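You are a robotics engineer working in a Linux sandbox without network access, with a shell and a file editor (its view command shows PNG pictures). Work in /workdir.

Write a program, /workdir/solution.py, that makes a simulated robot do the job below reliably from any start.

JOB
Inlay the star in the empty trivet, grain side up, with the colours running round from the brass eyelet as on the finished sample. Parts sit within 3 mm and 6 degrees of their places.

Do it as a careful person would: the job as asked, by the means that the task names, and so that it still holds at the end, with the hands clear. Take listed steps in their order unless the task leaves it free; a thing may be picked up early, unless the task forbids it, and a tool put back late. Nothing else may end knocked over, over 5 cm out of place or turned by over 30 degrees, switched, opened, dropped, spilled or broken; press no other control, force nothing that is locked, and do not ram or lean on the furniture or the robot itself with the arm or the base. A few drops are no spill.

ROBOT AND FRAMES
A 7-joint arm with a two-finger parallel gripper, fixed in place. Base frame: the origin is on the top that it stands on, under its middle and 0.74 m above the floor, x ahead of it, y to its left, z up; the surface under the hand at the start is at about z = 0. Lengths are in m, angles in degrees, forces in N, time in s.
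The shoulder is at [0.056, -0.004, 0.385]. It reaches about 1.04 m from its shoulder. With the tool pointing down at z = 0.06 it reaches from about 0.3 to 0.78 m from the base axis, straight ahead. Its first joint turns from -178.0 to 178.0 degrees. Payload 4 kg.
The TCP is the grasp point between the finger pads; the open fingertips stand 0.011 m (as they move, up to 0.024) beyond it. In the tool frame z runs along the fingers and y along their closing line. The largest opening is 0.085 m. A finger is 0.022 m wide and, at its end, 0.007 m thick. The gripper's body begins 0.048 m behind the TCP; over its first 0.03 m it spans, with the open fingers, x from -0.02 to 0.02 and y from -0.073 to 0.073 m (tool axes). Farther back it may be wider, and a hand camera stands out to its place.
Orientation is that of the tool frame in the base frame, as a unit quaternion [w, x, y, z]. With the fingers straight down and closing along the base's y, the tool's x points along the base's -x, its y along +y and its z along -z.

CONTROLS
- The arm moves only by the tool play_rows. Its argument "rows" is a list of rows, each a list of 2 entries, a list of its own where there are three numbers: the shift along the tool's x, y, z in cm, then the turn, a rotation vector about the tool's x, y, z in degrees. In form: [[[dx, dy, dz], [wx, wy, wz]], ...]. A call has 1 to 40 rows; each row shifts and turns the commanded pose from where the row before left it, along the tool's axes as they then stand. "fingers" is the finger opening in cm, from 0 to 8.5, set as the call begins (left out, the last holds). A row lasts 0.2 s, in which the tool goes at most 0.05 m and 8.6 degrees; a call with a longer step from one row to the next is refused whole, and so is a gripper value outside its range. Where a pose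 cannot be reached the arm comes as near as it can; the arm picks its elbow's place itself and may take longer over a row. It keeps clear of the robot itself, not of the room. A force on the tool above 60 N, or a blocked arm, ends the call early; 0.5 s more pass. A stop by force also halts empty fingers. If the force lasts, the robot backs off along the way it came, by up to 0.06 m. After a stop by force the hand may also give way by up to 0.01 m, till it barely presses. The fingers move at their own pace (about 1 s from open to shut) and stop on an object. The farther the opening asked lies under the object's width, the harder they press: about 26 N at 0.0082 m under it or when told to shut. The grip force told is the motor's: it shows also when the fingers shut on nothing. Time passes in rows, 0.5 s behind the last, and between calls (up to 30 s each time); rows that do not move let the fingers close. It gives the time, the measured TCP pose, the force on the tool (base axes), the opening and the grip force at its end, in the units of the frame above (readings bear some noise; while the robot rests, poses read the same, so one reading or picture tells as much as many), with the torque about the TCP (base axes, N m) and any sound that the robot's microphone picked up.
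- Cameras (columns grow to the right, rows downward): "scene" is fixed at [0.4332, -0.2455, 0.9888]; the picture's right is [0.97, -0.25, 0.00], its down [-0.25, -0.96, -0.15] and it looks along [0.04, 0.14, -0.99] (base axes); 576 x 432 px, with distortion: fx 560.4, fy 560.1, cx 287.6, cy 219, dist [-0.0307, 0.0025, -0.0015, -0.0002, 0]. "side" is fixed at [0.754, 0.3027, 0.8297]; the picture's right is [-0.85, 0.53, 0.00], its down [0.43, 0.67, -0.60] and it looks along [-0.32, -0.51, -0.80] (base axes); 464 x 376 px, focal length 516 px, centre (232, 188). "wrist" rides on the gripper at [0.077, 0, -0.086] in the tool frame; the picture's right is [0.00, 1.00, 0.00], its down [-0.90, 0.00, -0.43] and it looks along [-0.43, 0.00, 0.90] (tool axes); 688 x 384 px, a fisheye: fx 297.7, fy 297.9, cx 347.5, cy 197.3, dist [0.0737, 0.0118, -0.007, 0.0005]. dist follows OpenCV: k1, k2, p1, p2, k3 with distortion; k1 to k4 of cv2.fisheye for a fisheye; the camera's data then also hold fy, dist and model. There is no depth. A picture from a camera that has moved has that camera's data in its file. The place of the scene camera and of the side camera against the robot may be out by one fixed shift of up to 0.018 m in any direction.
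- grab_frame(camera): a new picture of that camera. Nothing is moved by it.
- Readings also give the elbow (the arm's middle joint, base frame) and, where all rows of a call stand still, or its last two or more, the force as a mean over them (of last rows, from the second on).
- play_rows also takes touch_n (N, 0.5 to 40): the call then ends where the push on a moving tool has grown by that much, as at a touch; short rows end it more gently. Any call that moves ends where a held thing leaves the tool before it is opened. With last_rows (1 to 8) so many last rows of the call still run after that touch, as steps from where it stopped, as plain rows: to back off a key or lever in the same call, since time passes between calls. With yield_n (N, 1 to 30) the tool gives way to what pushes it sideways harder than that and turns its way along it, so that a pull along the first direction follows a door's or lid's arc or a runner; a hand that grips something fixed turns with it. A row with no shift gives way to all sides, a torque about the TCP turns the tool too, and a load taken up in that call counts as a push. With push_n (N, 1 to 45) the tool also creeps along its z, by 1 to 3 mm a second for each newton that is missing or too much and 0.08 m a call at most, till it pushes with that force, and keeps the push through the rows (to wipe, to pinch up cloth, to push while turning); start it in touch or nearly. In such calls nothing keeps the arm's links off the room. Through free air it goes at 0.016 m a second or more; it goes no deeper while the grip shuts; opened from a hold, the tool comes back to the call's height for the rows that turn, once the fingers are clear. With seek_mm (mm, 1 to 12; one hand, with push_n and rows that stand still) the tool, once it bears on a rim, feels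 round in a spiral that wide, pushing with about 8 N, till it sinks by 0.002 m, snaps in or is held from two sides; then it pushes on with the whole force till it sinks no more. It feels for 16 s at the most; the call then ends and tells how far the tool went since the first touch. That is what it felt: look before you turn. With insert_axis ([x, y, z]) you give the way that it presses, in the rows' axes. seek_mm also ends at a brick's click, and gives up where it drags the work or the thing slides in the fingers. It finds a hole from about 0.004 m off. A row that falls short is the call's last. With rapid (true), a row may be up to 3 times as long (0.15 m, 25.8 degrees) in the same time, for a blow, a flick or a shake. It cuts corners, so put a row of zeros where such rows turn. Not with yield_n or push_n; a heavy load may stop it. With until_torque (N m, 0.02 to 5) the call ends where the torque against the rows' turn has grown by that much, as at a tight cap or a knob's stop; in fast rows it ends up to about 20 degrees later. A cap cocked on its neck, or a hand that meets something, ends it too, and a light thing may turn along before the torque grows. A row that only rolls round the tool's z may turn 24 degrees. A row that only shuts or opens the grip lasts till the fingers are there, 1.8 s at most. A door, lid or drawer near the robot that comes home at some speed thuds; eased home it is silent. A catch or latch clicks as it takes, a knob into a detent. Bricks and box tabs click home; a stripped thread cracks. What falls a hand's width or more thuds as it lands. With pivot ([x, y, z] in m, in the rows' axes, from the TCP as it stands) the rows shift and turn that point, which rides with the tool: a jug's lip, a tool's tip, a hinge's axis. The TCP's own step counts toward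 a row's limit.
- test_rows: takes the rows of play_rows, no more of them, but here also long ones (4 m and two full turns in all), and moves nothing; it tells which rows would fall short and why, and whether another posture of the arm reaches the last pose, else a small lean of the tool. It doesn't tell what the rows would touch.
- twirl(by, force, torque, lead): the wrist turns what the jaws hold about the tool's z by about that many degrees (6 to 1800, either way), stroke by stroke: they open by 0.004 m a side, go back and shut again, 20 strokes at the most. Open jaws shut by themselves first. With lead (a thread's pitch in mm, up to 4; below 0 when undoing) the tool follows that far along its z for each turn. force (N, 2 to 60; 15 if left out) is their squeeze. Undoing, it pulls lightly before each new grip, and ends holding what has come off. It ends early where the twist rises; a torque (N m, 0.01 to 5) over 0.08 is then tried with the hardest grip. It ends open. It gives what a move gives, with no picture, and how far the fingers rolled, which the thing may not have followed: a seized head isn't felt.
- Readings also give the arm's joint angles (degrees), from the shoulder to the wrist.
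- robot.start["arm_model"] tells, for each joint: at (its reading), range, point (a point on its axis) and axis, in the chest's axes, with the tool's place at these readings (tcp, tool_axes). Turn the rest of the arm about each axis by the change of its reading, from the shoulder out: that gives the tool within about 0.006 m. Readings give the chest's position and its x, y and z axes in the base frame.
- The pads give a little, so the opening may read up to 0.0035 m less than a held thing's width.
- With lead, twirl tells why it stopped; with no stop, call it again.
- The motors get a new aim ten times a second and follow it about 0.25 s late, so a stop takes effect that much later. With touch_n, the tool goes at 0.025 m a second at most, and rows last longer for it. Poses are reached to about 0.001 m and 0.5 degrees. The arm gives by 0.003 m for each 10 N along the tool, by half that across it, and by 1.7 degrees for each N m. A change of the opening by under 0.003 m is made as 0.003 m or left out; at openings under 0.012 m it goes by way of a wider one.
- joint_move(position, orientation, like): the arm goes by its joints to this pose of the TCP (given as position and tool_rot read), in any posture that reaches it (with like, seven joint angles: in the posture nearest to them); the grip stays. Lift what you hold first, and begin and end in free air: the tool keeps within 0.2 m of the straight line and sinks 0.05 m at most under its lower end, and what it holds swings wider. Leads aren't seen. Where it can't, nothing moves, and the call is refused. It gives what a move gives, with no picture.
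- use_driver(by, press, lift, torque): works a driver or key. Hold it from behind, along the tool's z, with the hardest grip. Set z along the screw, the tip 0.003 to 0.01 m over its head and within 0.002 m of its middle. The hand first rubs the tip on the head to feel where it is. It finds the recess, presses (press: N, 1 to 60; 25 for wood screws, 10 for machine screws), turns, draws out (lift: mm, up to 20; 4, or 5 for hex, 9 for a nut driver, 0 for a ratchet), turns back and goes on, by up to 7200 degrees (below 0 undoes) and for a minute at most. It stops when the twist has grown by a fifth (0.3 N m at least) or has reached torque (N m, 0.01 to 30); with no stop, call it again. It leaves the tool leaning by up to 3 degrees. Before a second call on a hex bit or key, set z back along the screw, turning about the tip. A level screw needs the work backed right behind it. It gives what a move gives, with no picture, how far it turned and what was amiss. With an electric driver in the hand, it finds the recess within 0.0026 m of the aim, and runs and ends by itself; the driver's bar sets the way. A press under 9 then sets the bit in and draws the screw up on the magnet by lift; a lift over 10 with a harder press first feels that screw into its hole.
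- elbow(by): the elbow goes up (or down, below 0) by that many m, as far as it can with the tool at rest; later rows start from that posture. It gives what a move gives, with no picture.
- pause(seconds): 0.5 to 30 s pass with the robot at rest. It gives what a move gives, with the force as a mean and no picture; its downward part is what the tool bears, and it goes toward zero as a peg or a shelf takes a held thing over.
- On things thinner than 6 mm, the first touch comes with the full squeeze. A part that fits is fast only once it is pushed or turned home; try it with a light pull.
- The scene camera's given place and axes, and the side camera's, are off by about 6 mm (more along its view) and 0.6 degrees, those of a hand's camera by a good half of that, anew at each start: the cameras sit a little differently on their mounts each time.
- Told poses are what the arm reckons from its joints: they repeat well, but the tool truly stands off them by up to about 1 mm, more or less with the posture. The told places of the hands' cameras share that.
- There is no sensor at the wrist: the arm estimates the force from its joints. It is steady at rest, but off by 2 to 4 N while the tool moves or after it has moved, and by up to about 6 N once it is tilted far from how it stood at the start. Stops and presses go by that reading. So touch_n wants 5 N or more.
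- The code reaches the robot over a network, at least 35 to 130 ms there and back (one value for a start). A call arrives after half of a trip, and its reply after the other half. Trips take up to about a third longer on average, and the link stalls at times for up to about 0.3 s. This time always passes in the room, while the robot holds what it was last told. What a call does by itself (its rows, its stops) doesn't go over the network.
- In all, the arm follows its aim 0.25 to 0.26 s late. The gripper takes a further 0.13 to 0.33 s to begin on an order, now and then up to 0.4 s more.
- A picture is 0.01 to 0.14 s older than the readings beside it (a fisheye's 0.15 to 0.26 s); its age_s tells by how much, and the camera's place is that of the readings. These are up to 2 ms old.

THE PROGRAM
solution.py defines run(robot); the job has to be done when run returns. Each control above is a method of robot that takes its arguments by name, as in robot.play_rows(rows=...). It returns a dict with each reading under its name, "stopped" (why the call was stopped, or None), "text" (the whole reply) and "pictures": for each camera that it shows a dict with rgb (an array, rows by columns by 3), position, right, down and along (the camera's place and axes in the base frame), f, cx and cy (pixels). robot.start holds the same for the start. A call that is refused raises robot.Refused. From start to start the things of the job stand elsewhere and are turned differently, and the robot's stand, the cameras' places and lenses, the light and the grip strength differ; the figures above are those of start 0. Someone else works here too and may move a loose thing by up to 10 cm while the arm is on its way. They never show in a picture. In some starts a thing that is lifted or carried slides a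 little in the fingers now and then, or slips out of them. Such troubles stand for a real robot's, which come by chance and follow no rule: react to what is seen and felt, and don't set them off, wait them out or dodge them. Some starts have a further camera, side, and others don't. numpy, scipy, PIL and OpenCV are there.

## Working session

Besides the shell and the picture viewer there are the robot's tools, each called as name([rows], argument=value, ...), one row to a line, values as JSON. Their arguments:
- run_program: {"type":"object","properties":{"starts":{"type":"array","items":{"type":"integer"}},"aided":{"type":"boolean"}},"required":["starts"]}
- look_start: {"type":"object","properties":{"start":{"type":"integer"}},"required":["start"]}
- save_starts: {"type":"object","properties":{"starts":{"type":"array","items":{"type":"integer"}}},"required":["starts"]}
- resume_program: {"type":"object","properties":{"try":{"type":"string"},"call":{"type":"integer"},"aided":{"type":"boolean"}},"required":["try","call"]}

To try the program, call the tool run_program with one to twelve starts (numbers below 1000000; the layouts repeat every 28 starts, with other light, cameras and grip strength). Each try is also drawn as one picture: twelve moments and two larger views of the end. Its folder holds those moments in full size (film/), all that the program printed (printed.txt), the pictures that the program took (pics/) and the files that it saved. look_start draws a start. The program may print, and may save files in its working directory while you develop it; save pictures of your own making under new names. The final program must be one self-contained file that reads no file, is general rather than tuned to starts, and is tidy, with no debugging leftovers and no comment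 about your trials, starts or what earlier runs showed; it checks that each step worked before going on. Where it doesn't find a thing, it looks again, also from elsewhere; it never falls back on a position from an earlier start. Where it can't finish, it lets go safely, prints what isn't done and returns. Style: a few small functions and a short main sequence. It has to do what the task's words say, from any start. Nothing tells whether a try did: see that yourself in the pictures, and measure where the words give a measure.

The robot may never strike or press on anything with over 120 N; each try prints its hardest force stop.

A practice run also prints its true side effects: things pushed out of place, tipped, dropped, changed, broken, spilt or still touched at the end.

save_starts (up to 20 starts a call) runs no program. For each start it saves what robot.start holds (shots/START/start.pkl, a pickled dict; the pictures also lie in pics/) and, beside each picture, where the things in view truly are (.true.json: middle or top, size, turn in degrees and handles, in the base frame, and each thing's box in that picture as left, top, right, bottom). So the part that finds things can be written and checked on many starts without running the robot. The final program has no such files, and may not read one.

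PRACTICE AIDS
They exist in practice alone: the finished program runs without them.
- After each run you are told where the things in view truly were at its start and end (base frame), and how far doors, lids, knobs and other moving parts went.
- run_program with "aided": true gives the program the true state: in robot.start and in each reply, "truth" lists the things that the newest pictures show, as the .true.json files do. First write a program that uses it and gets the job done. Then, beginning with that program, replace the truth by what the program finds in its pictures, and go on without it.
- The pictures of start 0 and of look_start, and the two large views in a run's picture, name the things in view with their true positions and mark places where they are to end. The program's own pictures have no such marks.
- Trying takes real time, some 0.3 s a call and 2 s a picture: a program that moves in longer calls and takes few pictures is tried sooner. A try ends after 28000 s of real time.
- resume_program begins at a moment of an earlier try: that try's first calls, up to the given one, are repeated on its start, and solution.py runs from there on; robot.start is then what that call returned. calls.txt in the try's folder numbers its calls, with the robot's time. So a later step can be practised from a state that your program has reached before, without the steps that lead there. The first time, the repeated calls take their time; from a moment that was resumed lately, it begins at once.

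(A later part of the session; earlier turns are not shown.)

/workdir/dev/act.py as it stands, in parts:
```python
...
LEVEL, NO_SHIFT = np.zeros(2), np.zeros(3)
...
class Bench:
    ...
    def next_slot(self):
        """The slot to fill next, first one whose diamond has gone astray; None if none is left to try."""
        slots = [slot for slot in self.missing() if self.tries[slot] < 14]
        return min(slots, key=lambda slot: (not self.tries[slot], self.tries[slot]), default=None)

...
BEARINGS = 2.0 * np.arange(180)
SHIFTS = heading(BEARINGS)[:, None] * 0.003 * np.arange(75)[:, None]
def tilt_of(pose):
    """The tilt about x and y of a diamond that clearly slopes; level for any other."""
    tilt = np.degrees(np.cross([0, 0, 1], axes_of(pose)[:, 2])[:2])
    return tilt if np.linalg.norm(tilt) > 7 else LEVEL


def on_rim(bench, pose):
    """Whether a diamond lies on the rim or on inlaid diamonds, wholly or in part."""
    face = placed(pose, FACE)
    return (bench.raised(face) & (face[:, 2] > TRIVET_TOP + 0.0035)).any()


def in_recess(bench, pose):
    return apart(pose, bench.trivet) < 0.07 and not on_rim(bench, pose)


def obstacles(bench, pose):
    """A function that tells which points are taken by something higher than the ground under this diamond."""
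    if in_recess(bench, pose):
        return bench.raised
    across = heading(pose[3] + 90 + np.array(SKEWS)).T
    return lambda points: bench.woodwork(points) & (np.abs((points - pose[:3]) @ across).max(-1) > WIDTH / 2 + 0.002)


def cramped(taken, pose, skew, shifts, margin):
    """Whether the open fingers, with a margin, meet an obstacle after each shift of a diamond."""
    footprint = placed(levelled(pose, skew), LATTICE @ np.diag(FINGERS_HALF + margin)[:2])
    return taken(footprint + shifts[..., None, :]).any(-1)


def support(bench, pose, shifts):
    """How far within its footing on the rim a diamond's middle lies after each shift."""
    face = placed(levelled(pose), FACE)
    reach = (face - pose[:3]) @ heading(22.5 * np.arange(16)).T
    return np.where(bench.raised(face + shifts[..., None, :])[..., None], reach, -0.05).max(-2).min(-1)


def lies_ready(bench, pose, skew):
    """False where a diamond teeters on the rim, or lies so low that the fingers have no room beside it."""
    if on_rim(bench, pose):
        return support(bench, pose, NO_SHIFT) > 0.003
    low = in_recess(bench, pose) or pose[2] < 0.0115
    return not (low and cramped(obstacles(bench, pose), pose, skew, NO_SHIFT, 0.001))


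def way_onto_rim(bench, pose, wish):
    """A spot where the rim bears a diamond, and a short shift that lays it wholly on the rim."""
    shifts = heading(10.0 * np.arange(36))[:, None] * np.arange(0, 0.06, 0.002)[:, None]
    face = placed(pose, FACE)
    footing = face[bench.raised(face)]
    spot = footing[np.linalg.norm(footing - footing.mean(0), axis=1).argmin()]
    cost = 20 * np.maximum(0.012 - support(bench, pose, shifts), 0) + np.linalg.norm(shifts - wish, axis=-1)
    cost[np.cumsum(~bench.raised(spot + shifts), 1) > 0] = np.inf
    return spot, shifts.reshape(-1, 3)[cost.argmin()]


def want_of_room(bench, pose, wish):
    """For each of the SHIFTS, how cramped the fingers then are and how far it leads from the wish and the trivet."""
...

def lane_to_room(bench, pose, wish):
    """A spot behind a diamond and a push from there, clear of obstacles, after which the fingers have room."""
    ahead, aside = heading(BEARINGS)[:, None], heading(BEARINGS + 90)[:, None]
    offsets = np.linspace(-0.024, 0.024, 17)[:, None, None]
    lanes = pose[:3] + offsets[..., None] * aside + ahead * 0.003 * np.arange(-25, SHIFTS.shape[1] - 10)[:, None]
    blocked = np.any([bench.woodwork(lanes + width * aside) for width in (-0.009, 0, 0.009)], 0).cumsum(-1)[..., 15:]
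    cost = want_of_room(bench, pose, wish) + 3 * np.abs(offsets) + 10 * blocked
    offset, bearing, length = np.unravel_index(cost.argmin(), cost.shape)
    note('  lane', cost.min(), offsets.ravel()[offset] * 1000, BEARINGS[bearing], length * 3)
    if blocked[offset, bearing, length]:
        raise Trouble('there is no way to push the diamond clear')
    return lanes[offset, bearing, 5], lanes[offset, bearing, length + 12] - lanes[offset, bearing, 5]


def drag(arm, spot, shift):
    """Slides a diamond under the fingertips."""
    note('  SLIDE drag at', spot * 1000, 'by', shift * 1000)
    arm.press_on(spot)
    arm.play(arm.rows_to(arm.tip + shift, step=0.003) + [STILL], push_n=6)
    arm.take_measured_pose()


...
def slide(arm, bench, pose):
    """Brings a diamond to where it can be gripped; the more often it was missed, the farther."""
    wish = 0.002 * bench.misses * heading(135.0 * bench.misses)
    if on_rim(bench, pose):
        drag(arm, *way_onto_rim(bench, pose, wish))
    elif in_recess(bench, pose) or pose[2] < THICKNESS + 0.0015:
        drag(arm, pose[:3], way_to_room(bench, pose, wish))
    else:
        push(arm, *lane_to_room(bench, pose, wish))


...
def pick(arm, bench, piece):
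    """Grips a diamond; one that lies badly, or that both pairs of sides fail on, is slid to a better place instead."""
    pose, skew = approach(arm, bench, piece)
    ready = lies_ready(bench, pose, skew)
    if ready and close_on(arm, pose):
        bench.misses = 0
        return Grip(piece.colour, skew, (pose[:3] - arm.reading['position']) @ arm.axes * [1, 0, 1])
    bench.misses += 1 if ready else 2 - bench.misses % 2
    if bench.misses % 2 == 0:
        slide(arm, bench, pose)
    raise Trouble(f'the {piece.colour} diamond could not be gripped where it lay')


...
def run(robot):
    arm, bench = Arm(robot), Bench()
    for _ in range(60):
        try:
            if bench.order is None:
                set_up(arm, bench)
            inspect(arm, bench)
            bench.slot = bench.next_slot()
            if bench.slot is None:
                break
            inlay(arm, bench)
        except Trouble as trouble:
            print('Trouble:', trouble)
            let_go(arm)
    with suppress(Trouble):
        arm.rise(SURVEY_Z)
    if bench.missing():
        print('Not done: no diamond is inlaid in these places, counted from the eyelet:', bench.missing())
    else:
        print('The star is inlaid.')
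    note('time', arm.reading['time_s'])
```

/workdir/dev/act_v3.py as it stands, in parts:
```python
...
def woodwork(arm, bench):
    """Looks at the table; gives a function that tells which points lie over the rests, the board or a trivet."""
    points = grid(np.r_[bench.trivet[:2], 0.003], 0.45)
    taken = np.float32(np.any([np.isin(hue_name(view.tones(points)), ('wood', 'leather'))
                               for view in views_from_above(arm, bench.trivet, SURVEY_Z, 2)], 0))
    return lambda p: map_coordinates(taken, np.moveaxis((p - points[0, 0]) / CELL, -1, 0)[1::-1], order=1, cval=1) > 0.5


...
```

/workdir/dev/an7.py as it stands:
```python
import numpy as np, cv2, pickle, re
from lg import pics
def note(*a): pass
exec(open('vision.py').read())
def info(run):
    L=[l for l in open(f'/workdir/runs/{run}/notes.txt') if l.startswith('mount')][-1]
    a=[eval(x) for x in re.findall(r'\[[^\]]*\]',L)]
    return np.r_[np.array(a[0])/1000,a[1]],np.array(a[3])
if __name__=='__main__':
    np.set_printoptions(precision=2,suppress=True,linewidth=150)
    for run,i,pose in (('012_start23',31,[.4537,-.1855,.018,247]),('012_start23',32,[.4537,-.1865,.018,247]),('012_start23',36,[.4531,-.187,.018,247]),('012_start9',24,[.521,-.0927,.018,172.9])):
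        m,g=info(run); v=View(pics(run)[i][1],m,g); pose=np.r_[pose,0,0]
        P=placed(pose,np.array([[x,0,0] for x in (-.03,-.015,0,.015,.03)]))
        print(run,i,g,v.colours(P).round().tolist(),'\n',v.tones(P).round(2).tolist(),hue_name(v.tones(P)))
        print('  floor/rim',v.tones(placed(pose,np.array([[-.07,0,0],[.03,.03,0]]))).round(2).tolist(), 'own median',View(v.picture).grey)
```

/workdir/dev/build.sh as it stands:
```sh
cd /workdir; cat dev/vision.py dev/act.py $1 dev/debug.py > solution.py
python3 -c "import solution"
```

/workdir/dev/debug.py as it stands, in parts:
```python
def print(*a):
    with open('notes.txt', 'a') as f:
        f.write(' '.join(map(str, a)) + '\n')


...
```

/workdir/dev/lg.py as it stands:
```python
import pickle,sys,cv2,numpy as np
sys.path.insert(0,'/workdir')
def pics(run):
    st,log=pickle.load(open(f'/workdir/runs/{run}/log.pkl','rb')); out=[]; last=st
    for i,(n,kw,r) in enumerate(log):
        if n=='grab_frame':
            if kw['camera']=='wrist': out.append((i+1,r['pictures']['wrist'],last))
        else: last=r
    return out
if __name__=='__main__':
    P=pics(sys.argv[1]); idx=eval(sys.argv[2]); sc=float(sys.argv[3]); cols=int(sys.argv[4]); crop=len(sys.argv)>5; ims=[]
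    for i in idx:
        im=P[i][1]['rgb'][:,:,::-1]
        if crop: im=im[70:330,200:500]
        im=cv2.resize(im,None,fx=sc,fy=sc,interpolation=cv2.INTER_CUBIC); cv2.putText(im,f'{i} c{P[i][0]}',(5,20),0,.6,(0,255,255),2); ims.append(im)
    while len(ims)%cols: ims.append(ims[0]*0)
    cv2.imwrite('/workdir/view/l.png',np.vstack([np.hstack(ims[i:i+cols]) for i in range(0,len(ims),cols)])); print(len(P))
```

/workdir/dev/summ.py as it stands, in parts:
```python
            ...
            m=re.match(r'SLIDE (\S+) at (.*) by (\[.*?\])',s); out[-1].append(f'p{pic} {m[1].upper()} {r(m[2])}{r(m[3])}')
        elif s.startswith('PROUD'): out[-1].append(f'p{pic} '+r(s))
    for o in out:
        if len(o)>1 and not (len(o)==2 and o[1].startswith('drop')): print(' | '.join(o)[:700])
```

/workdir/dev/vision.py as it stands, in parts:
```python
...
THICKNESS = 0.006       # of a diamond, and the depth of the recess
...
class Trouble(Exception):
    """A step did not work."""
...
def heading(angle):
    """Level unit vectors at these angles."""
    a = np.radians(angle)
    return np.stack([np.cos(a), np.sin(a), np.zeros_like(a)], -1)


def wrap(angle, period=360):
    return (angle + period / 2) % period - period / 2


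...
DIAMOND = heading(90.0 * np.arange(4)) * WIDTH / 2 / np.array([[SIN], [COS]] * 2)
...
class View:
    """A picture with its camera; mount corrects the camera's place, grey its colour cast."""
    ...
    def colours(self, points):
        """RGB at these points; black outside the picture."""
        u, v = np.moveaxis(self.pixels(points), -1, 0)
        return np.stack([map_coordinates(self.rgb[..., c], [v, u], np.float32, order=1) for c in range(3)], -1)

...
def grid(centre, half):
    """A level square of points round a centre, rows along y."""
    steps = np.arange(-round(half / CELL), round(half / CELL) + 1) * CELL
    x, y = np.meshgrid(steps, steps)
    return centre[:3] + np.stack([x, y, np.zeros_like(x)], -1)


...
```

run_program(starts=[4,2,21])

```text
start 4: the program ran to its end; ended at 2995 s after 1158 calls; force stops 0; side effects: none; picture: runs/017_start4/film.png
truly, at the start (base frame, m): leather diamond middle [0.548, -0.255, 0.016], turned 21.0 degrees; leather diamond middle [0.522, 0.035, 0.016], turned 114.0 degrees; leather diamond middle [0.687, -0.124, 0.016], turned 21.0 degrees; leather diamond middle [0.64, 0.015, 0.016], turned 114.0 degrees; leather diamond middle [0.568, 0.083, 0.016], turned 114.0 degrees; leather diamond middle [0.617, -0.189, 0.016], turned 21.0 degrees; leather diamond middle [0.595, -0.033, 0.016], turned 114.0 degrees; leather diamond middle [0.479, -0.32, 0.016], turned 21.0 degrees; leaflet middle [0.112, -0.48, 0.133], turned -135.0 degrees; long inlay rest middle [0.583, -0.222, 0.007], turned 43.0 degrees; leather trivet middle [0.435, -0.109, 0.013], turned 45.0 degrees; cap nut middle [0.124, -0.234, 0.01], turned -45.0 degrees
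truly, at the end (base frame, m): leather diamond middle [0.453, -0.149, 0.015], turned 113.0 degrees; leather diamond middle [0.418, -0.151, 0.015], turned -112.0 degrees; leather diamond middle [0.478, -0.091, 0.015], turned 23.0 degrees; leather diamond middle [0.642, 0.023, 0.016], turned 115.0 degrees; leather diamond middle [0.418, -0.066, 0.015], turned 113.0 degrees; leather diamond middle [0.453, -0.067, 0.015], turned 68.0 degrees; leather diamond middle [0.394, -0.125, 0.015], turned -157.0 degrees; leather diamond middle [0.478, -0.126, 0.015], turned 157.0 degrees; leather trivet middle [0.436, -0.108, 0.013], turned 45.0 degrees; short inlay rest middle [0.584, 0.034, 0.007], turned 49.0 degrees; long inlay rest middle [0.596, -0.228, 0.007], turned 46.0 degrees; finished sample middle [0.24, 0.131, 0.005], turned 72.0 degrees; cap nut middle [0.124, -0.234, 0.01], turned -45.0 degrees

start 2: the program ran to its end; ended at 1922 s after 777 calls; force stops 0; side effects: none; picture: runs/017_start2/film.png
truly, at the start (base frame, m): leather diamond middle [0.609, 0.203, 0.016], turned 66.0 degrees; leather diamond middle [0.383, 0.41, 0.016], turned 149.0 degrees; leather diamond middle [0.615, 0.393, 0.016], turned 66.0 degrees; leather diamond middle [0.491, 0.461, 0.016], turned 149.0 degrees; leather diamond middle [0.392, 0.475, 0.016], turned 149.0 degrees; leather diamond middle [0.612, 0.298, 0.016], turned 66.0 degrees; leather diamond middle [0.482, 0.396, 0.016], turned 149.0 degrees; leather diamond middle [0.606, 0.108, 0.016], turned 66.0 degrees; leather trivet middle [0.435, 0.23, 0.013], turned 90.0 degrees; long inlay rest middle [0.611, 0.25, 0.007], turned 88.0 degrees; cap nut middle [0.303, -0.078, 0.01], turned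 0.0 degrees; leaflet middle [0.469, -0.26, 0.133], turned -90.0 degrees; leather washer middle [0.303, -0.142, 0.004], turned -90.0 degrees; leather washer middle [0.239, -0.078, 0.004], turned -90.0 degrees; leather washer middle [0.303, -0.206, 0.004], turned -90.0 degrees
truly, at the end (base frame, m): leather diamond middle [0.476, 0.212, 0.015], turned 157.0 degrees; leather diamond middle [0.418, 0.272, 0.015], turned 112.0 degrees; leather diamond middle [0.453, 0.27, 0.015], turned 67.0 degrees; leather diamond middle [0.477, 0.246, 0.015], turned 22.0 degrees; leather diamond middle [0.393, 0.247, 0.015], turned 157.0 degrees; leather diamond middle [0.452, 0.188, 0.015], turned -68.0 degrees; leather diamond middle [0.418, 0.187, 0.015], turned -113.0 degrees; leather diamond middle [0.581, 0.023, 0.003], turned 20.0 degrees; leather trivet middle [0.435, 0.229, 0.013], turned 90.0 degrees; short inlay rest middle [0.438, 0.44, 0.007], turned 83.0 degrees; long inlay rest middle [0.614, 0.251, 0.007], turned 88.0 degrees; finished sample middle [0.147, 0.347, 0.005], turned 98.0 degrees; cap nut middle [0.303, -0.078, 0.01], turned 0.0 degrees

start 21: the program ran to its end; ended at 1872 s after 772 calls; force stops 0; side effects: none; picture: runs/017_start21/film.png
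truly, at the start (base frame, m): leather diamond middle [0.55, -0.34, 0.016], turned 24.0 degrees; leather diamond middle [0.538, -0.019, 0.016], turned 106.0 degrees; leather diamond middle [0.681, -0.203, 0.016], turned 24.0 degrees; leather diamond middle [0.652, -0.056, 0.016], turned 106.0 degrees; leather diamond middle [0.589, 0.023, 0.016], turned 106.0 degrees; leather diamond middle [0.615, -0.272, 0.016], turned 24.0 degrees; leather diamond middle [0.6, -0.097, 0.016], turned 106.0 degrees; leather diamond middle [0.484, -0.409, 0.016], turned 24.0 degrees; short inlay rest middle [0.595, -0.037, 0.007], turned 39.0 degrees; leather trivet middle [0.435, -0.18, 0.013], turned 45.0 degrees; long inlay rest middle [0.582, -0.306, 0.007], turned 46.0 degrees
truly, at the end (base frame, m): leather diamond middle [0.452, -0.222, 0.015], turned 113.0 degrees; leather diamond middle [0.417, -0.223, 0.015], turned -112.0 degrees; leather diamond middle [0.476, -0.163, 0.015], turned 22.0 degrees; leather diamond middle [0.476, -0.198, 0.015], turned 158.0 degrees; leather diamond middle [0.416, -0.138, 0.015], turned 113.0 degrees; leather diamond middle [0.451, -0.138, 0.015], turned 68.0 degrees; leather diamond middle [0.392, -0.198, 0.015], turned -157.0 degrees; leather diamond middle [0.392, -0.164, 0.015], turned -22.0 degrees; leather trivet middle [0.434, -0.18, 0.013], turned 45.0 degrees; short inlay rest middle [0.609, -0.032, 0.007], turned 45.0 degrees; long inlay rest middle [0.585, -0.308, 0.007], turned 47.0 degrees; finished sample middle [0.292, 0.075, 0.005], turned 58.0 degrees; cap nut middle [0.124, -0.305, 0.01], turned -45.0 degrees
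```

```bash
cd /workdir/dev; python3 - <<'EOF'
s=open('summ.py').read()
i=s.index("    for o in out:")
s=s[:i]+'''    cur=None; lines=[]
    for o in out:
        body=[x for x in o[1:] if not x.startswith('drop')]
        sl=o[0].strip().split('.')[0]
        if sl!=cur: lines.append([sl]); cur=sl
        lines[-1]+=body
    for l in lines:
        if len(l)>1: print('  ',' | '.join(l)[:int(sys.argv[3]) if len(sys.argv)>3 else 420])
'''
open('summ.py','w').write(s)
EOF
python3 summ.py 17 17 600
```

```text
== 017_start2 ['Not done: no diamond is inlaid in these ', 'time 1922.2'] lean [] down [0.5, 0.8, 0.8, 0.6, 0.6, 0.7, 0.5] looks 17
   0 | p17 PUSH [576,184,10][-6,-87,0] | p23 !r2: SLIP | p27 !the blue diamond is not where it was seen | p31 !the blue diamond is not where it was seen | p35 !the blue diamond is not where it was seen | p39 !the blue diamond is not where it was seen | p43 !the blue diamond is not where it was seen | p47 !the blue diamond is not where it was seen | p51 !the blue diamond is not where it was seen | p55 !the blue diamond is not where it was seen | p59 !the blue diamond is not where it was seen | p63 !the blue diamond is not where it was seen | p67 !the blue diamond is not where it was seen
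   1 | p75 miss z16 t[26,12] up2
   3 | p100 DRAG [572,205,7][-5,-147,0] | p105 miss z6 t[-1,-1] up3 | p111 miss z7 t[-2,-1] up3 | p111 DRAG [568,63,7][-9,0,0]
   4 | p126 DRAG [486,367,7][-180,0,0]
   5 | p143 PUSH [576,293,11][-5,33,0]
   6 | p159 PUSH [451,377,9][-114,8,0]
== 017_start21 ['The star is inlaid.', 'time 1872.2'] lean [] down [0.5, 0.7, 0.4, 0.5, -0.0, 0.6, 0.2, 0.3] looks 18
   0 | p17 DRAG [467,-366,6][-38,-9,0]
   1 | p32 PUSH [518,-78,10][87,-73,0]
   2 | p47 PUSH [569,-90,11][-78,87,0] | p52 DRAG [484,-31,6][-34,38,0]
   3 | p67 PUSH [557,-249,11][-98,-101,0] | p72 DRAG [470,-372,6][-39,-1,0]
   4 | p87 PUSH [544,-66,10][70,-78,0]
   5 | p103 DRAG [624,-192,6][15,29,0] | p108 !r5: SLIP | p113 DRAG [537,-176,31][-43,-8,0]
   6 | p129 DRAG [580,-245,6][47,70,0]
   7 | p145 PUSH [568,-80,10][-80,63,0] | p150 DRAG [459,-12,6][-7,23,0]
== 017_start4 ['Not done: no diamond is inlaid in these ', 'time 2994.9'] lean [] down [0.3, 0.3, 0.5, 0.4, 0.2, 1.2, 0.4] looks 16
   0 | p19 miss z14 t[-21,-13] up0 | p24 PUSH [508,-247,11][-71,-55,0] | p29 PUSH [495,-266,11][-51,-32,0] | p34 PUSH [494,-267,11][-52,-35,0] | p39 PUSH [448,-388,11][-10,35,0] | p44 PUSH [493,-268,11][-48,-30,0] | p44 !something lies behind the diamond | p49 PUSH [495,-269,11][-49,-28,0] | p54 PUSH [493,-268,11][-48,-30,0] | p59 PUSH [494,-268,11][-48,-30,0] | p64 PUSH [493,-271,11][-46,-29,0] | p69 PUSH [493,-271,11][-46,-29,0] | p74 PUSH [461,-389,11][-18,34,0] | p79 PUSH [493,-270,11][-45,-30,0]
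   1 | p87 miss z12 t[11,4] up5 | p92 miss z12 t[18,1] up7 | p92 PUSH [521,-5,12][81,-84,0]
   2 | p107 miss z13 t[-22,-9] up7 | p112 miss z13 t[-21,-10] up4 | p112 PUSH [557,-28,13][-99,78,0]
   3 | p127 DRAG [521,-223,7][-75,-90,0] | p132 miss z7 t[1,1] up7 | p138 miss z6 t[-2,-1] up7 | p138 DRAG [446,-307,6][-7,-6,0] | p143 miss z7 t[-1,0] up6 | p149 miss z7 t[-1,0] up6 | p149 DRAG [440,-311,7][-11,10,0]
   4 | p162 !r1: SLIP | p172 DRAG [450,-288,7][-17,-13,0]
   5 | p188 PUSH [611,-161,10][65,83,0] | p193 DRAG [685,-50,7][-52,-50,0]
   6 | p208 PUSH [545,-211,10][58,60,0] | p213 miss z12 t[27,4] up3 | p218 miss z13 t[28,7] up2 | p218 PUSH [535,-192,13][61,48,0] | p218 !something lies behind the diamond | p223 miss z12 t[25,4] up2 | p228 miss z13 t[27,9] up2 | p228 PUSH [535,-193,13][61,48,0]
```

```bash
cd /workdir/dev; cat > rv.py <<'EOF'
import cv2,numpy as np,sys,functools
import lg
from an7 import info
def note(*a): pass
exec(open('vision.py').read())
pics=functools.lru_cache(3)(lg.pics)
def rect(run,k,c,half=.1,z=.006,s=3):
    m,g=info(run); v=View(pics(run)[k][1],m,g); P=grid(np.r_[c,z],half)
    P=cv2.resize(P,None,fx=s,fy=s,interpolation=cv2.INTER_LINEAR)
    im=np.uint8(v.colours(P))[::-1,:,::-1].copy(); cv2.putText(im,f'{run[4:]} {k}',(5,20),0,.6,(0,255,255),2); return im
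def raw(run,k):
    im=cv2.resize(pics(run)[k][1]['rgb'][40:384,176:520,::-1],(303,303)); cv2.putText(im,f'{run[4:]} {k}',(5,20),0,.6,(0,255,255),2); return im
def show(ims,cols=4):
    while len(ims)%cols: ims.append(ims[0]*0)
    cv2.imwrite('/workdir/view/l.png',np.vstack([np.hstack(ims[i:i+cols]) for i in range(0,len(ims),cols)]))
EOF
python3 - <<'EOF'
from rv import *
a,b='017_start2','017_start4'
show([raw(a,23),rect(a,26,[.58,.03]),raw(a,27),raw(a,105),rect(b,22,[.52,-.24]),rect(b,27,[.52,-.24]),raw(b,29),rect(b,32,[.52,-.24]),rect(b,130,[.45,-.3]),raw(b,132),raw(b,138),raw(b,213)])
EOF
awk '/SLOT 0 try 2/{f=1} f' ../runs/017_start2/notes.txt | grep -v "star\|err" | head -24 | cut -c1-130
```

```text
SLOT 0 try 2 t 190.0
pick blue [0.5702, 0.0721, 0.018] yaw 250.5 lean 0 skew 22.5
    pic 21 call 81
   fit blue [573.82, 63.99, 9.08, 52.49, -4.03, -4.58] [9.0, 9.0, 9.0, 9.0]
pick blue [0.5738, 0.064, 0.0091] yaw 29.99 lean 0 skew -22.5
    pic 22 call 84
   fit blue [574.55, 65.13, 8.45, 53.15, -2.89, -9.11] [9.0, 9.0, 9.0, 9.0]
    pic 23 call 91
   fit blue [573.33, 64.46, 11.08, 52.35, -2.77, -3.23] [7.0, 9.0, 9.0, 8.0]
Trouble: stopped in row 2: the held thing left the tool; the commanded pose is now the measured one
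    pic 24 call 98
    pic 25 call 100
    pic 26 call 102
   red [0.6105, 0.2045, 0.018] 66.0 2.07
   red [0.3925, 0.4745, 0.018] 150.0 1.67
   green [0.4825, 0.3965, 0.018] 150.0 1.57
   green [0.6165, 0.3925, 0.018] 66.0 1.53
   cream [0.3845, 0.4105, 0.018] 150.0 0.9244
   cream [0.6145, 0.2985, 0.018] 66.0 0.8266
   blue [0.5645, 0.0565, 0.018] 30.0 0.4087
   blue [0.4765, 0.4525, 0.018] 144.0 0.8498
SLOT 0 try 3 t 258.4
pick blue [0.5645, 0.0565, 0.018] yaw 232.5 lean 0 skew 22.5
    pic 27 call 107
```

View /workdir/view/l.png

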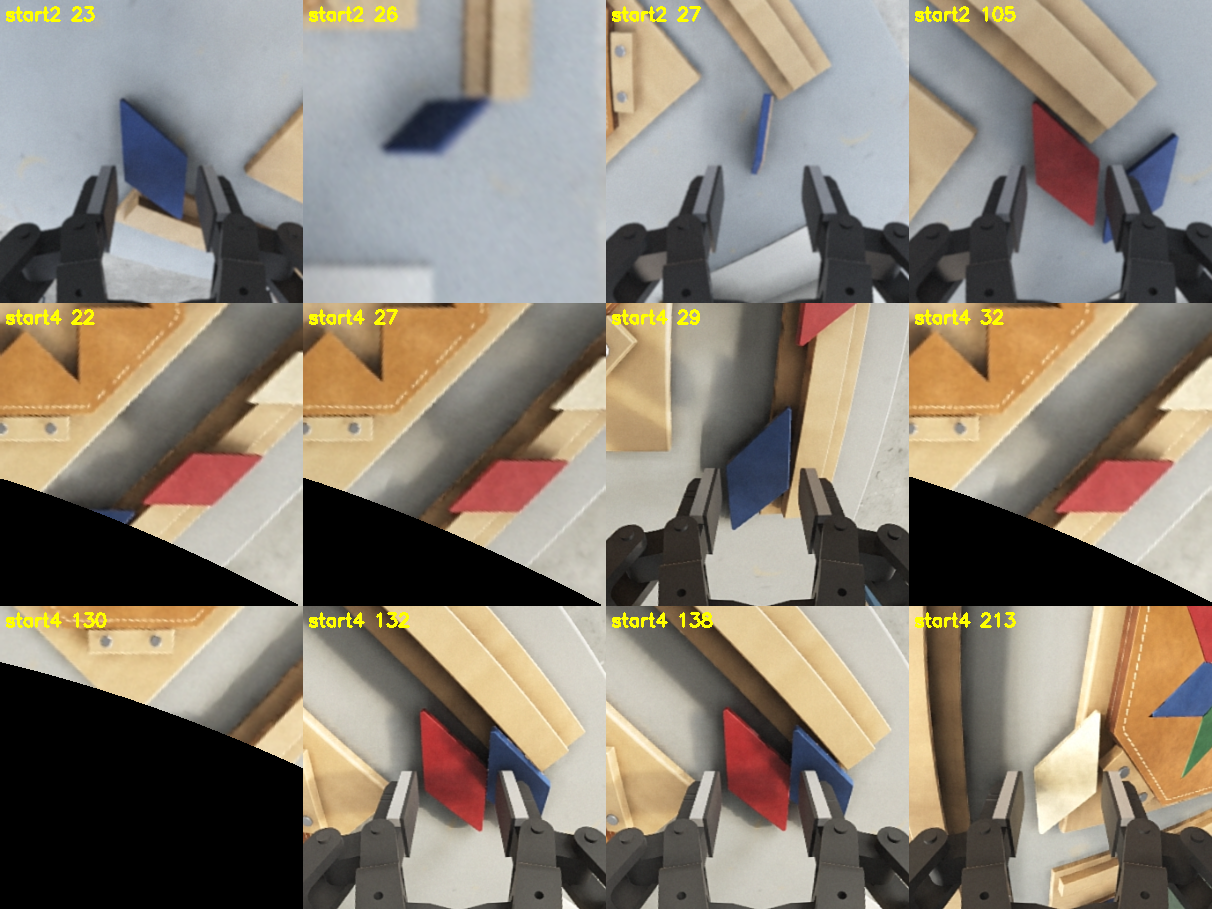

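```bash
cd /workdir/dev; python3 - <<'EOF'
a=open('act.py').read()
def cut(a,start,end,new):
    i=a.index(start); j=a.index(end,i); return a[:i]+new+a[j:]
def sub(a,x,y):
    assert x in a,x
    return a.replace(x,y)
a=sub(a,'''def obstacles(bench, pose):''','''def on_ground(bench, pose):
    """Whether a diamond lies flat in the recess or on the table."""
    return in_recess(bench, pose) or pose[2] < THICKNESS + 0.0015


def obstacles(bench, pose):''')
a=cut(a,"def lies_ready(","def way_onto_rim(",'''def lies_ready(bench, pose, skew):
    """False where a diamond teeters on the rim, leans on the woodwork or leaves the fingers no room."""
    if on_rim(bench, pose):
        return support(bench, pose, NO_SHIFT) > 0.003
    if on_ground(bench, pose):
        return not cramped(obstacles(bench, pose), pose, skew, NO_SHIFT, 0.001)
    return pose[2] > (0.017 if tilt_of(pose).any() else 0.0123)


''')
a=cut(a,"def lane_to_room(","def drag(",'''def lane_to_room(bench, pose, wish):
    """A spot behind a diamond and a push from there towards room, clear of obstacles and squarely on its rear end."""
    ahead, aside = heading(BEARINGS)[:, None], heading(BEARINGS + 90)[:, None]
    offsets = np.linspace(-0.024, 0.024, 17)[:, None, None]
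    lanes = pose[:3] + offsets[..., None] * aside + ahead * 0.003 * np.arange(-25, SHIFTS.shape[1] - 10)[:, None]
    blocked, narrow = (np.any([bench.woodwork(lanes + side * half * aside) for side in (-1, 0, 1)], 0).cumsum(-1)[..., 15:] > 0
                       for half in (0.008, 0.012))
    cos, sin, _ = heading(wrap(pose[3] - BEARINGS, 180)).T[..., None]
    glancing = np.maximum(np.abs(offsets + DIAMOND[0, 0] * sin * cos ** 2) - 0.003, 0)
    cost = want_of_room(bench, pose, wish) + 80 * glancing + 0.4 * narrow + 100 * blocked
    offset, bearing, length = np.unravel_index(cost[..., 15:].argmin(), cost[..., 15:].shape)
    note('  lane', cost[..., 15:].min(), offsets.ravel()[offset] * 1000, BEARINGS[bearing], length * 3 + 45, glancing[offset, bearing, 0] * 1000)
    if blocked[offset, bearing, length + 15]:
        raise Trouble('there is no way to push the diamond clear')
    return lanes[offset, bearing, 5], lanes[offset, bearing, length + 27] - lanes[offset, bearing, 5]


''')
a=sub(a,"    elif in_recess(bench, pose) or pose[2] < THICKNESS + 0.0015:\n","    elif on_ground(bench, pose):\n")
a=sub(a,"    ready = lies_ready(bench, pose, skew)\n    if ready and","    ready = lies_ready(bench, pose, skew) or bench.misses % 10 > 7\n    if ready and")
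a=sub(a,"self.tries[slot] < 14]","self.tries[slot] < 20]")
a=sub(a,"for _ in range(60):","for _ in range(80):")
open('act.py','w').write(a)
s=open('summ.py').read()
s=s.replace("        elif s.startswith('PROUD')","        elif s.startswith('lane'): out[-1].append('L'+r(s[5:]).replace(' ',','))\n        elif s.startswith('PROUD')")
open('summ.py','w').write(s)
EOF
sh build.sh dev/drop.py
```

```text
(no output)
```

run_program(starts=[4,2,22,26])

```text
start 4: the program ran to its end; ended at 2379 s after 955 calls; force stops 0; side effects: none; picture: runs/018_start4/film.png
truly, at the start (base frame, m): leather diamond middle [0.548, -0.255, 0.016], turned 21.0 degrees; leather diamond middle [0.522, 0.035, 0.016], turned 114.0 degrees; leather diamond middle [0.687, -0.124, 0.016], turned 21.0 degrees; leather diamond middle [0.64, 0.015, 0.016], turned 114.0 degrees; leather diamond middle [0.568, 0.083, 0.016], turned 114.0 degrees; leather diamond middle [0.617, -0.189, 0.016], turned 21.0 degrees; leather diamond middle [0.595, -0.033, 0.016], turned 114.0 degrees; leather diamond middle [0.479, -0.32, 0.016], turned 21.0 degrees; leaflet middle [0.112, -0.48, 0.133], turned -135.0 degrees; long inlay rest middle [0.583, -0.222, 0.007], turned 43.0 degrees; leather trivet middle [0.435, -0.109, 0.013], turned 45.0 degrees; cap nut middle [0.124, -0.234, 0.01], turned -45.0 degrees
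truly, at the end (base frame, m): leather diamond middle [0.453, -0.15, 0.015], turned -67.0 degrees; leather diamond middle [0.453, -0.068, 0.015], turned -113.0 degrees; leather diamond middle [0.478, -0.093, 0.015], turned 22.0 degrees; leather diamond middle [0.477, -0.126, 0.015], turned -23.0 degrees; leather diamond middle [0.419, -0.068, 0.015], turned 113.0 degrees; leather diamond middle [0.418, -0.151, 0.015], turned -112.0 degrees; leather diamond middle [0.394, -0.127, 0.015], turned -157.0 degrees; leather diamond middle [0.394, -0.093, 0.015], turned -23.0 degrees; leather trivet middle [0.436, -0.11, 0.013], turned 45.0 degrees; long inlay rest middle [0.588, -0.225, 0.007], turned 43.0 degrees; short inlay rest middle [0.609, 0.059, 0.007], turned 63.0 degrees; finished sample middle [0.24, 0.131, 0.005], turned 72.0 degrees; cap nut middle [0.124, -0.234, 0.01], turned -45.0 degrees

start 2: the program ran to its end; ended at 1901 s after 764 calls; force stops 0; side effects: none; picture: runs/018_start2/film.png
truly, at the start (base frame, m): leather diamond middle [0.609, 0.203, 0.016], turned 66.0 degrees; leather diamond middle [0.383, 0.41, 0.016], turned 149.0 degrees; leather diamond middle [0.615, 0.393, 0.016], turned 66.0 degrees; leather diamond middle [0.491, 0.461, 0.016], turned 149.0 degrees; leather diamond middle [0.392, 0.475, 0.016], turned 149.0 degrees; leather diamond middle [0.612, 0.298, 0.016], turned 66.0 degrees; leather diamond middle [0.482, 0.396, 0.016], turned 149.0 degrees; leather diamond middle [0.606, 0.108, 0.016], turned 66.0 degrees; leather trivet middle [0.435, 0.23, 0.013], turned 90.0 degrees; long inlay rest middle [0.611, 0.25, 0.007], turned 88.0 degrees; cap nut middle [0.303, -0.078, 0.01], turned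 0.0 degrees; leaflet middle [0.469, -0.26, 0.133], turned -90.0 degrees; leather washer middle [0.303, -0.142, 0.004], turned -90.0 degrees; leather washer middle [0.239, -0.078, 0.004], turned -90.0 degrees; leather washer middle [0.303, -0.206, 0.004], turned -90.0 degrees
truly, at the end (base frame, m): leather diamond middle [0.476, 0.214, 0.015], turned 157.0 degrees; leather diamond middle [0.418, 0.272, 0.015], turned -68.0 degrees; leather diamond middle [0.453, 0.273, 0.015], turned 67.0 degrees; leather diamond middle [0.477, 0.248, 0.015], turned 22.0 degrees; leather diamond middle [0.393, 0.249, 0.015], turned 157.0 degrees; leather diamond middle [0.452, 0.189, 0.015], turned -68.0 degrees; leather diamond middle [0.418, 0.189, 0.015], turned -112.0 degrees; leather diamond middle [0.392, 0.214, 0.015], turned 22.0 degrees; leather trivet middle [0.435, 0.231, 0.013], turned 90.0 degrees; short inlay rest middle [0.43, 0.459, 0.007], turned 91.0 degrees; long inlay rest middle [0.632, 0.251, 0.007], turned 85.0 degrees; finished sample middle [0.146, 0.347, 0.005], turned 98.0 degrees; cap nut middle [0.303, -0.078, 0.01], turned 0.0 degrees

start 22: the program ran to its end; ended at 2575 s after 1006 calls; force stops 0; side effects: none; picture: runs/018_start22/film.png
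truly, at the start (base frame, m): leather diamond middle [0.654, -0.209, 0.016], turned 26.0 degrees; leather diamond middle [0.611, 0.066, 0.016], turned 113.0 degrees; leather diamond middle [0.781, -0.068, 0.016], turned 26.0 degrees; leather diamond middle [0.729, 0.043, 0.016], turned 113.0 degrees; leather diamond middle [0.657, 0.113, 0.016], turned 113.0 degrees; leather diamond middle [0.717, -0.138, 0.016], turned 26.0 degrees; leather diamond middle [0.683, -0.004, 0.016], turned 113.0 degrees; leather diamond middle [0.59, -0.28, 0.016], turned 26.0 degrees; leather trivet middle [0.506, -0.109, 0.013], turned 45.0 degrees; short inlay rest middle [0.67, 0.054, 0.007], turned 46.0 degrees; long inlay rest middle [0.686, -0.174, 0.007], turned 48.0 degrees; finished sample middle [0.371, 0.166, 0.005], turned 62.0 degrees
truly, at the end (base frame, m): leather diamond middle [0.523, -0.152, 0.015], turned 113.0 degrees; leather diamond middle [0.489, -0.15, 0.015], turned -112.0 degrees; leather diamond middle [0.547, -0.092, 0.015], turned -158.0 degrees; leather diamond middle [0.548, -0.126, 0.015], turned 158.0 degrees; leather diamond middle [0.488, -0.068, 0.015], turned 112.0 degrees; leather diamond middle [0.523, -0.068, 0.015], turned 68.0 degrees; leather diamond middle [0.466, -0.127, 0.015], turned 23.0 degrees; leather diamond middle [0.464, -0.092, 0.015], turned -22.0 degrees; leather trivet middle [0.506, -0.11, 0.013], turned 45.0 degrees; short inlay rest middle [0.673, 0.057, 0.007], turned 47.0 degrees; long inlay rest middle [0.708, -0.2, 0.007], turned 55.0 degrees; finished sample middle [0.371, 0.166, 0.005], turned 62.0 degrees; cap nut middle [0.195, -0.234, 0.01], turned -45.0 degrees; leather washer middle [0.149, -0.189, 0.004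], turned -135.0 degrees

start 26: the program ran to its end; ended at 1860 s after 775 calls; force stops 0; side effects: none; picture: runs/018_start26/film.png
truly, at the start (base frame, m): leather diamond middle [0.612, -0.261, 0.016], turned 22.0 degrees; leather diamond middle [0.606, 0.054, 0.016], turned 113.0 degrees; leather diamond middle [0.747, -0.128, 0.016], turned 22.0 degrees; leather diamond middle [0.723, 0.03, 0.016], turned 113.0 degrees; leather diamond middle [0.652, 0.101, 0.016], turned 113.0 degrees; leather diamond middle [0.679, -0.195, 0.016], turned 22.0 degrees; leather diamond middle [0.677, -0.016, 0.016], turned 113.0 degrees; leather diamond middle [0.544, -0.328, 0.016], turned 22.0 degrees; finished sample middle [0.39, 0.155, 0.005], turned 54.0 degrees; short inlay rest middle [0.665, 0.042, 0.007], turned 45.0 degrees
truly, at the end (base frame, m): leather diamond middle [0.524, -0.151, 0.015], turned 113.0 degrees; leather diamond middle [0.489, -0.151, 0.015], turned -112.0 degrees; leather diamond middle [0.549, -0.091, 0.015], turned -157.0 degrees; leather diamond middle [0.549, -0.126, 0.015], turned 158.0 degrees; leather diamond middle [0.489, -0.066, 0.015], turned 113.0 degrees; leather diamond middle [0.524, -0.066, 0.015], turned -112.0 degrees; leather diamond middle [0.466, -0.126, 0.015], turned 22.0 degrees; leather diamond middle [0.464, -0.091, 0.015], turned -22.0 degrees; leather trivet middle [0.506, -0.109, 0.013], turned 45.0 degrees; short inlay rest middle [0.671, 0.046, 0.007], turned 49.0 degrees; long inlay rest middle [0.67, -0.251, 0.007], turned 53.0 degrees; finished sample middle [0.39, 0.155, 0.005], turned 54.0 degrees; cap nut middle [0.194, -0.234, 0.01], turned -45.0 degrees
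```

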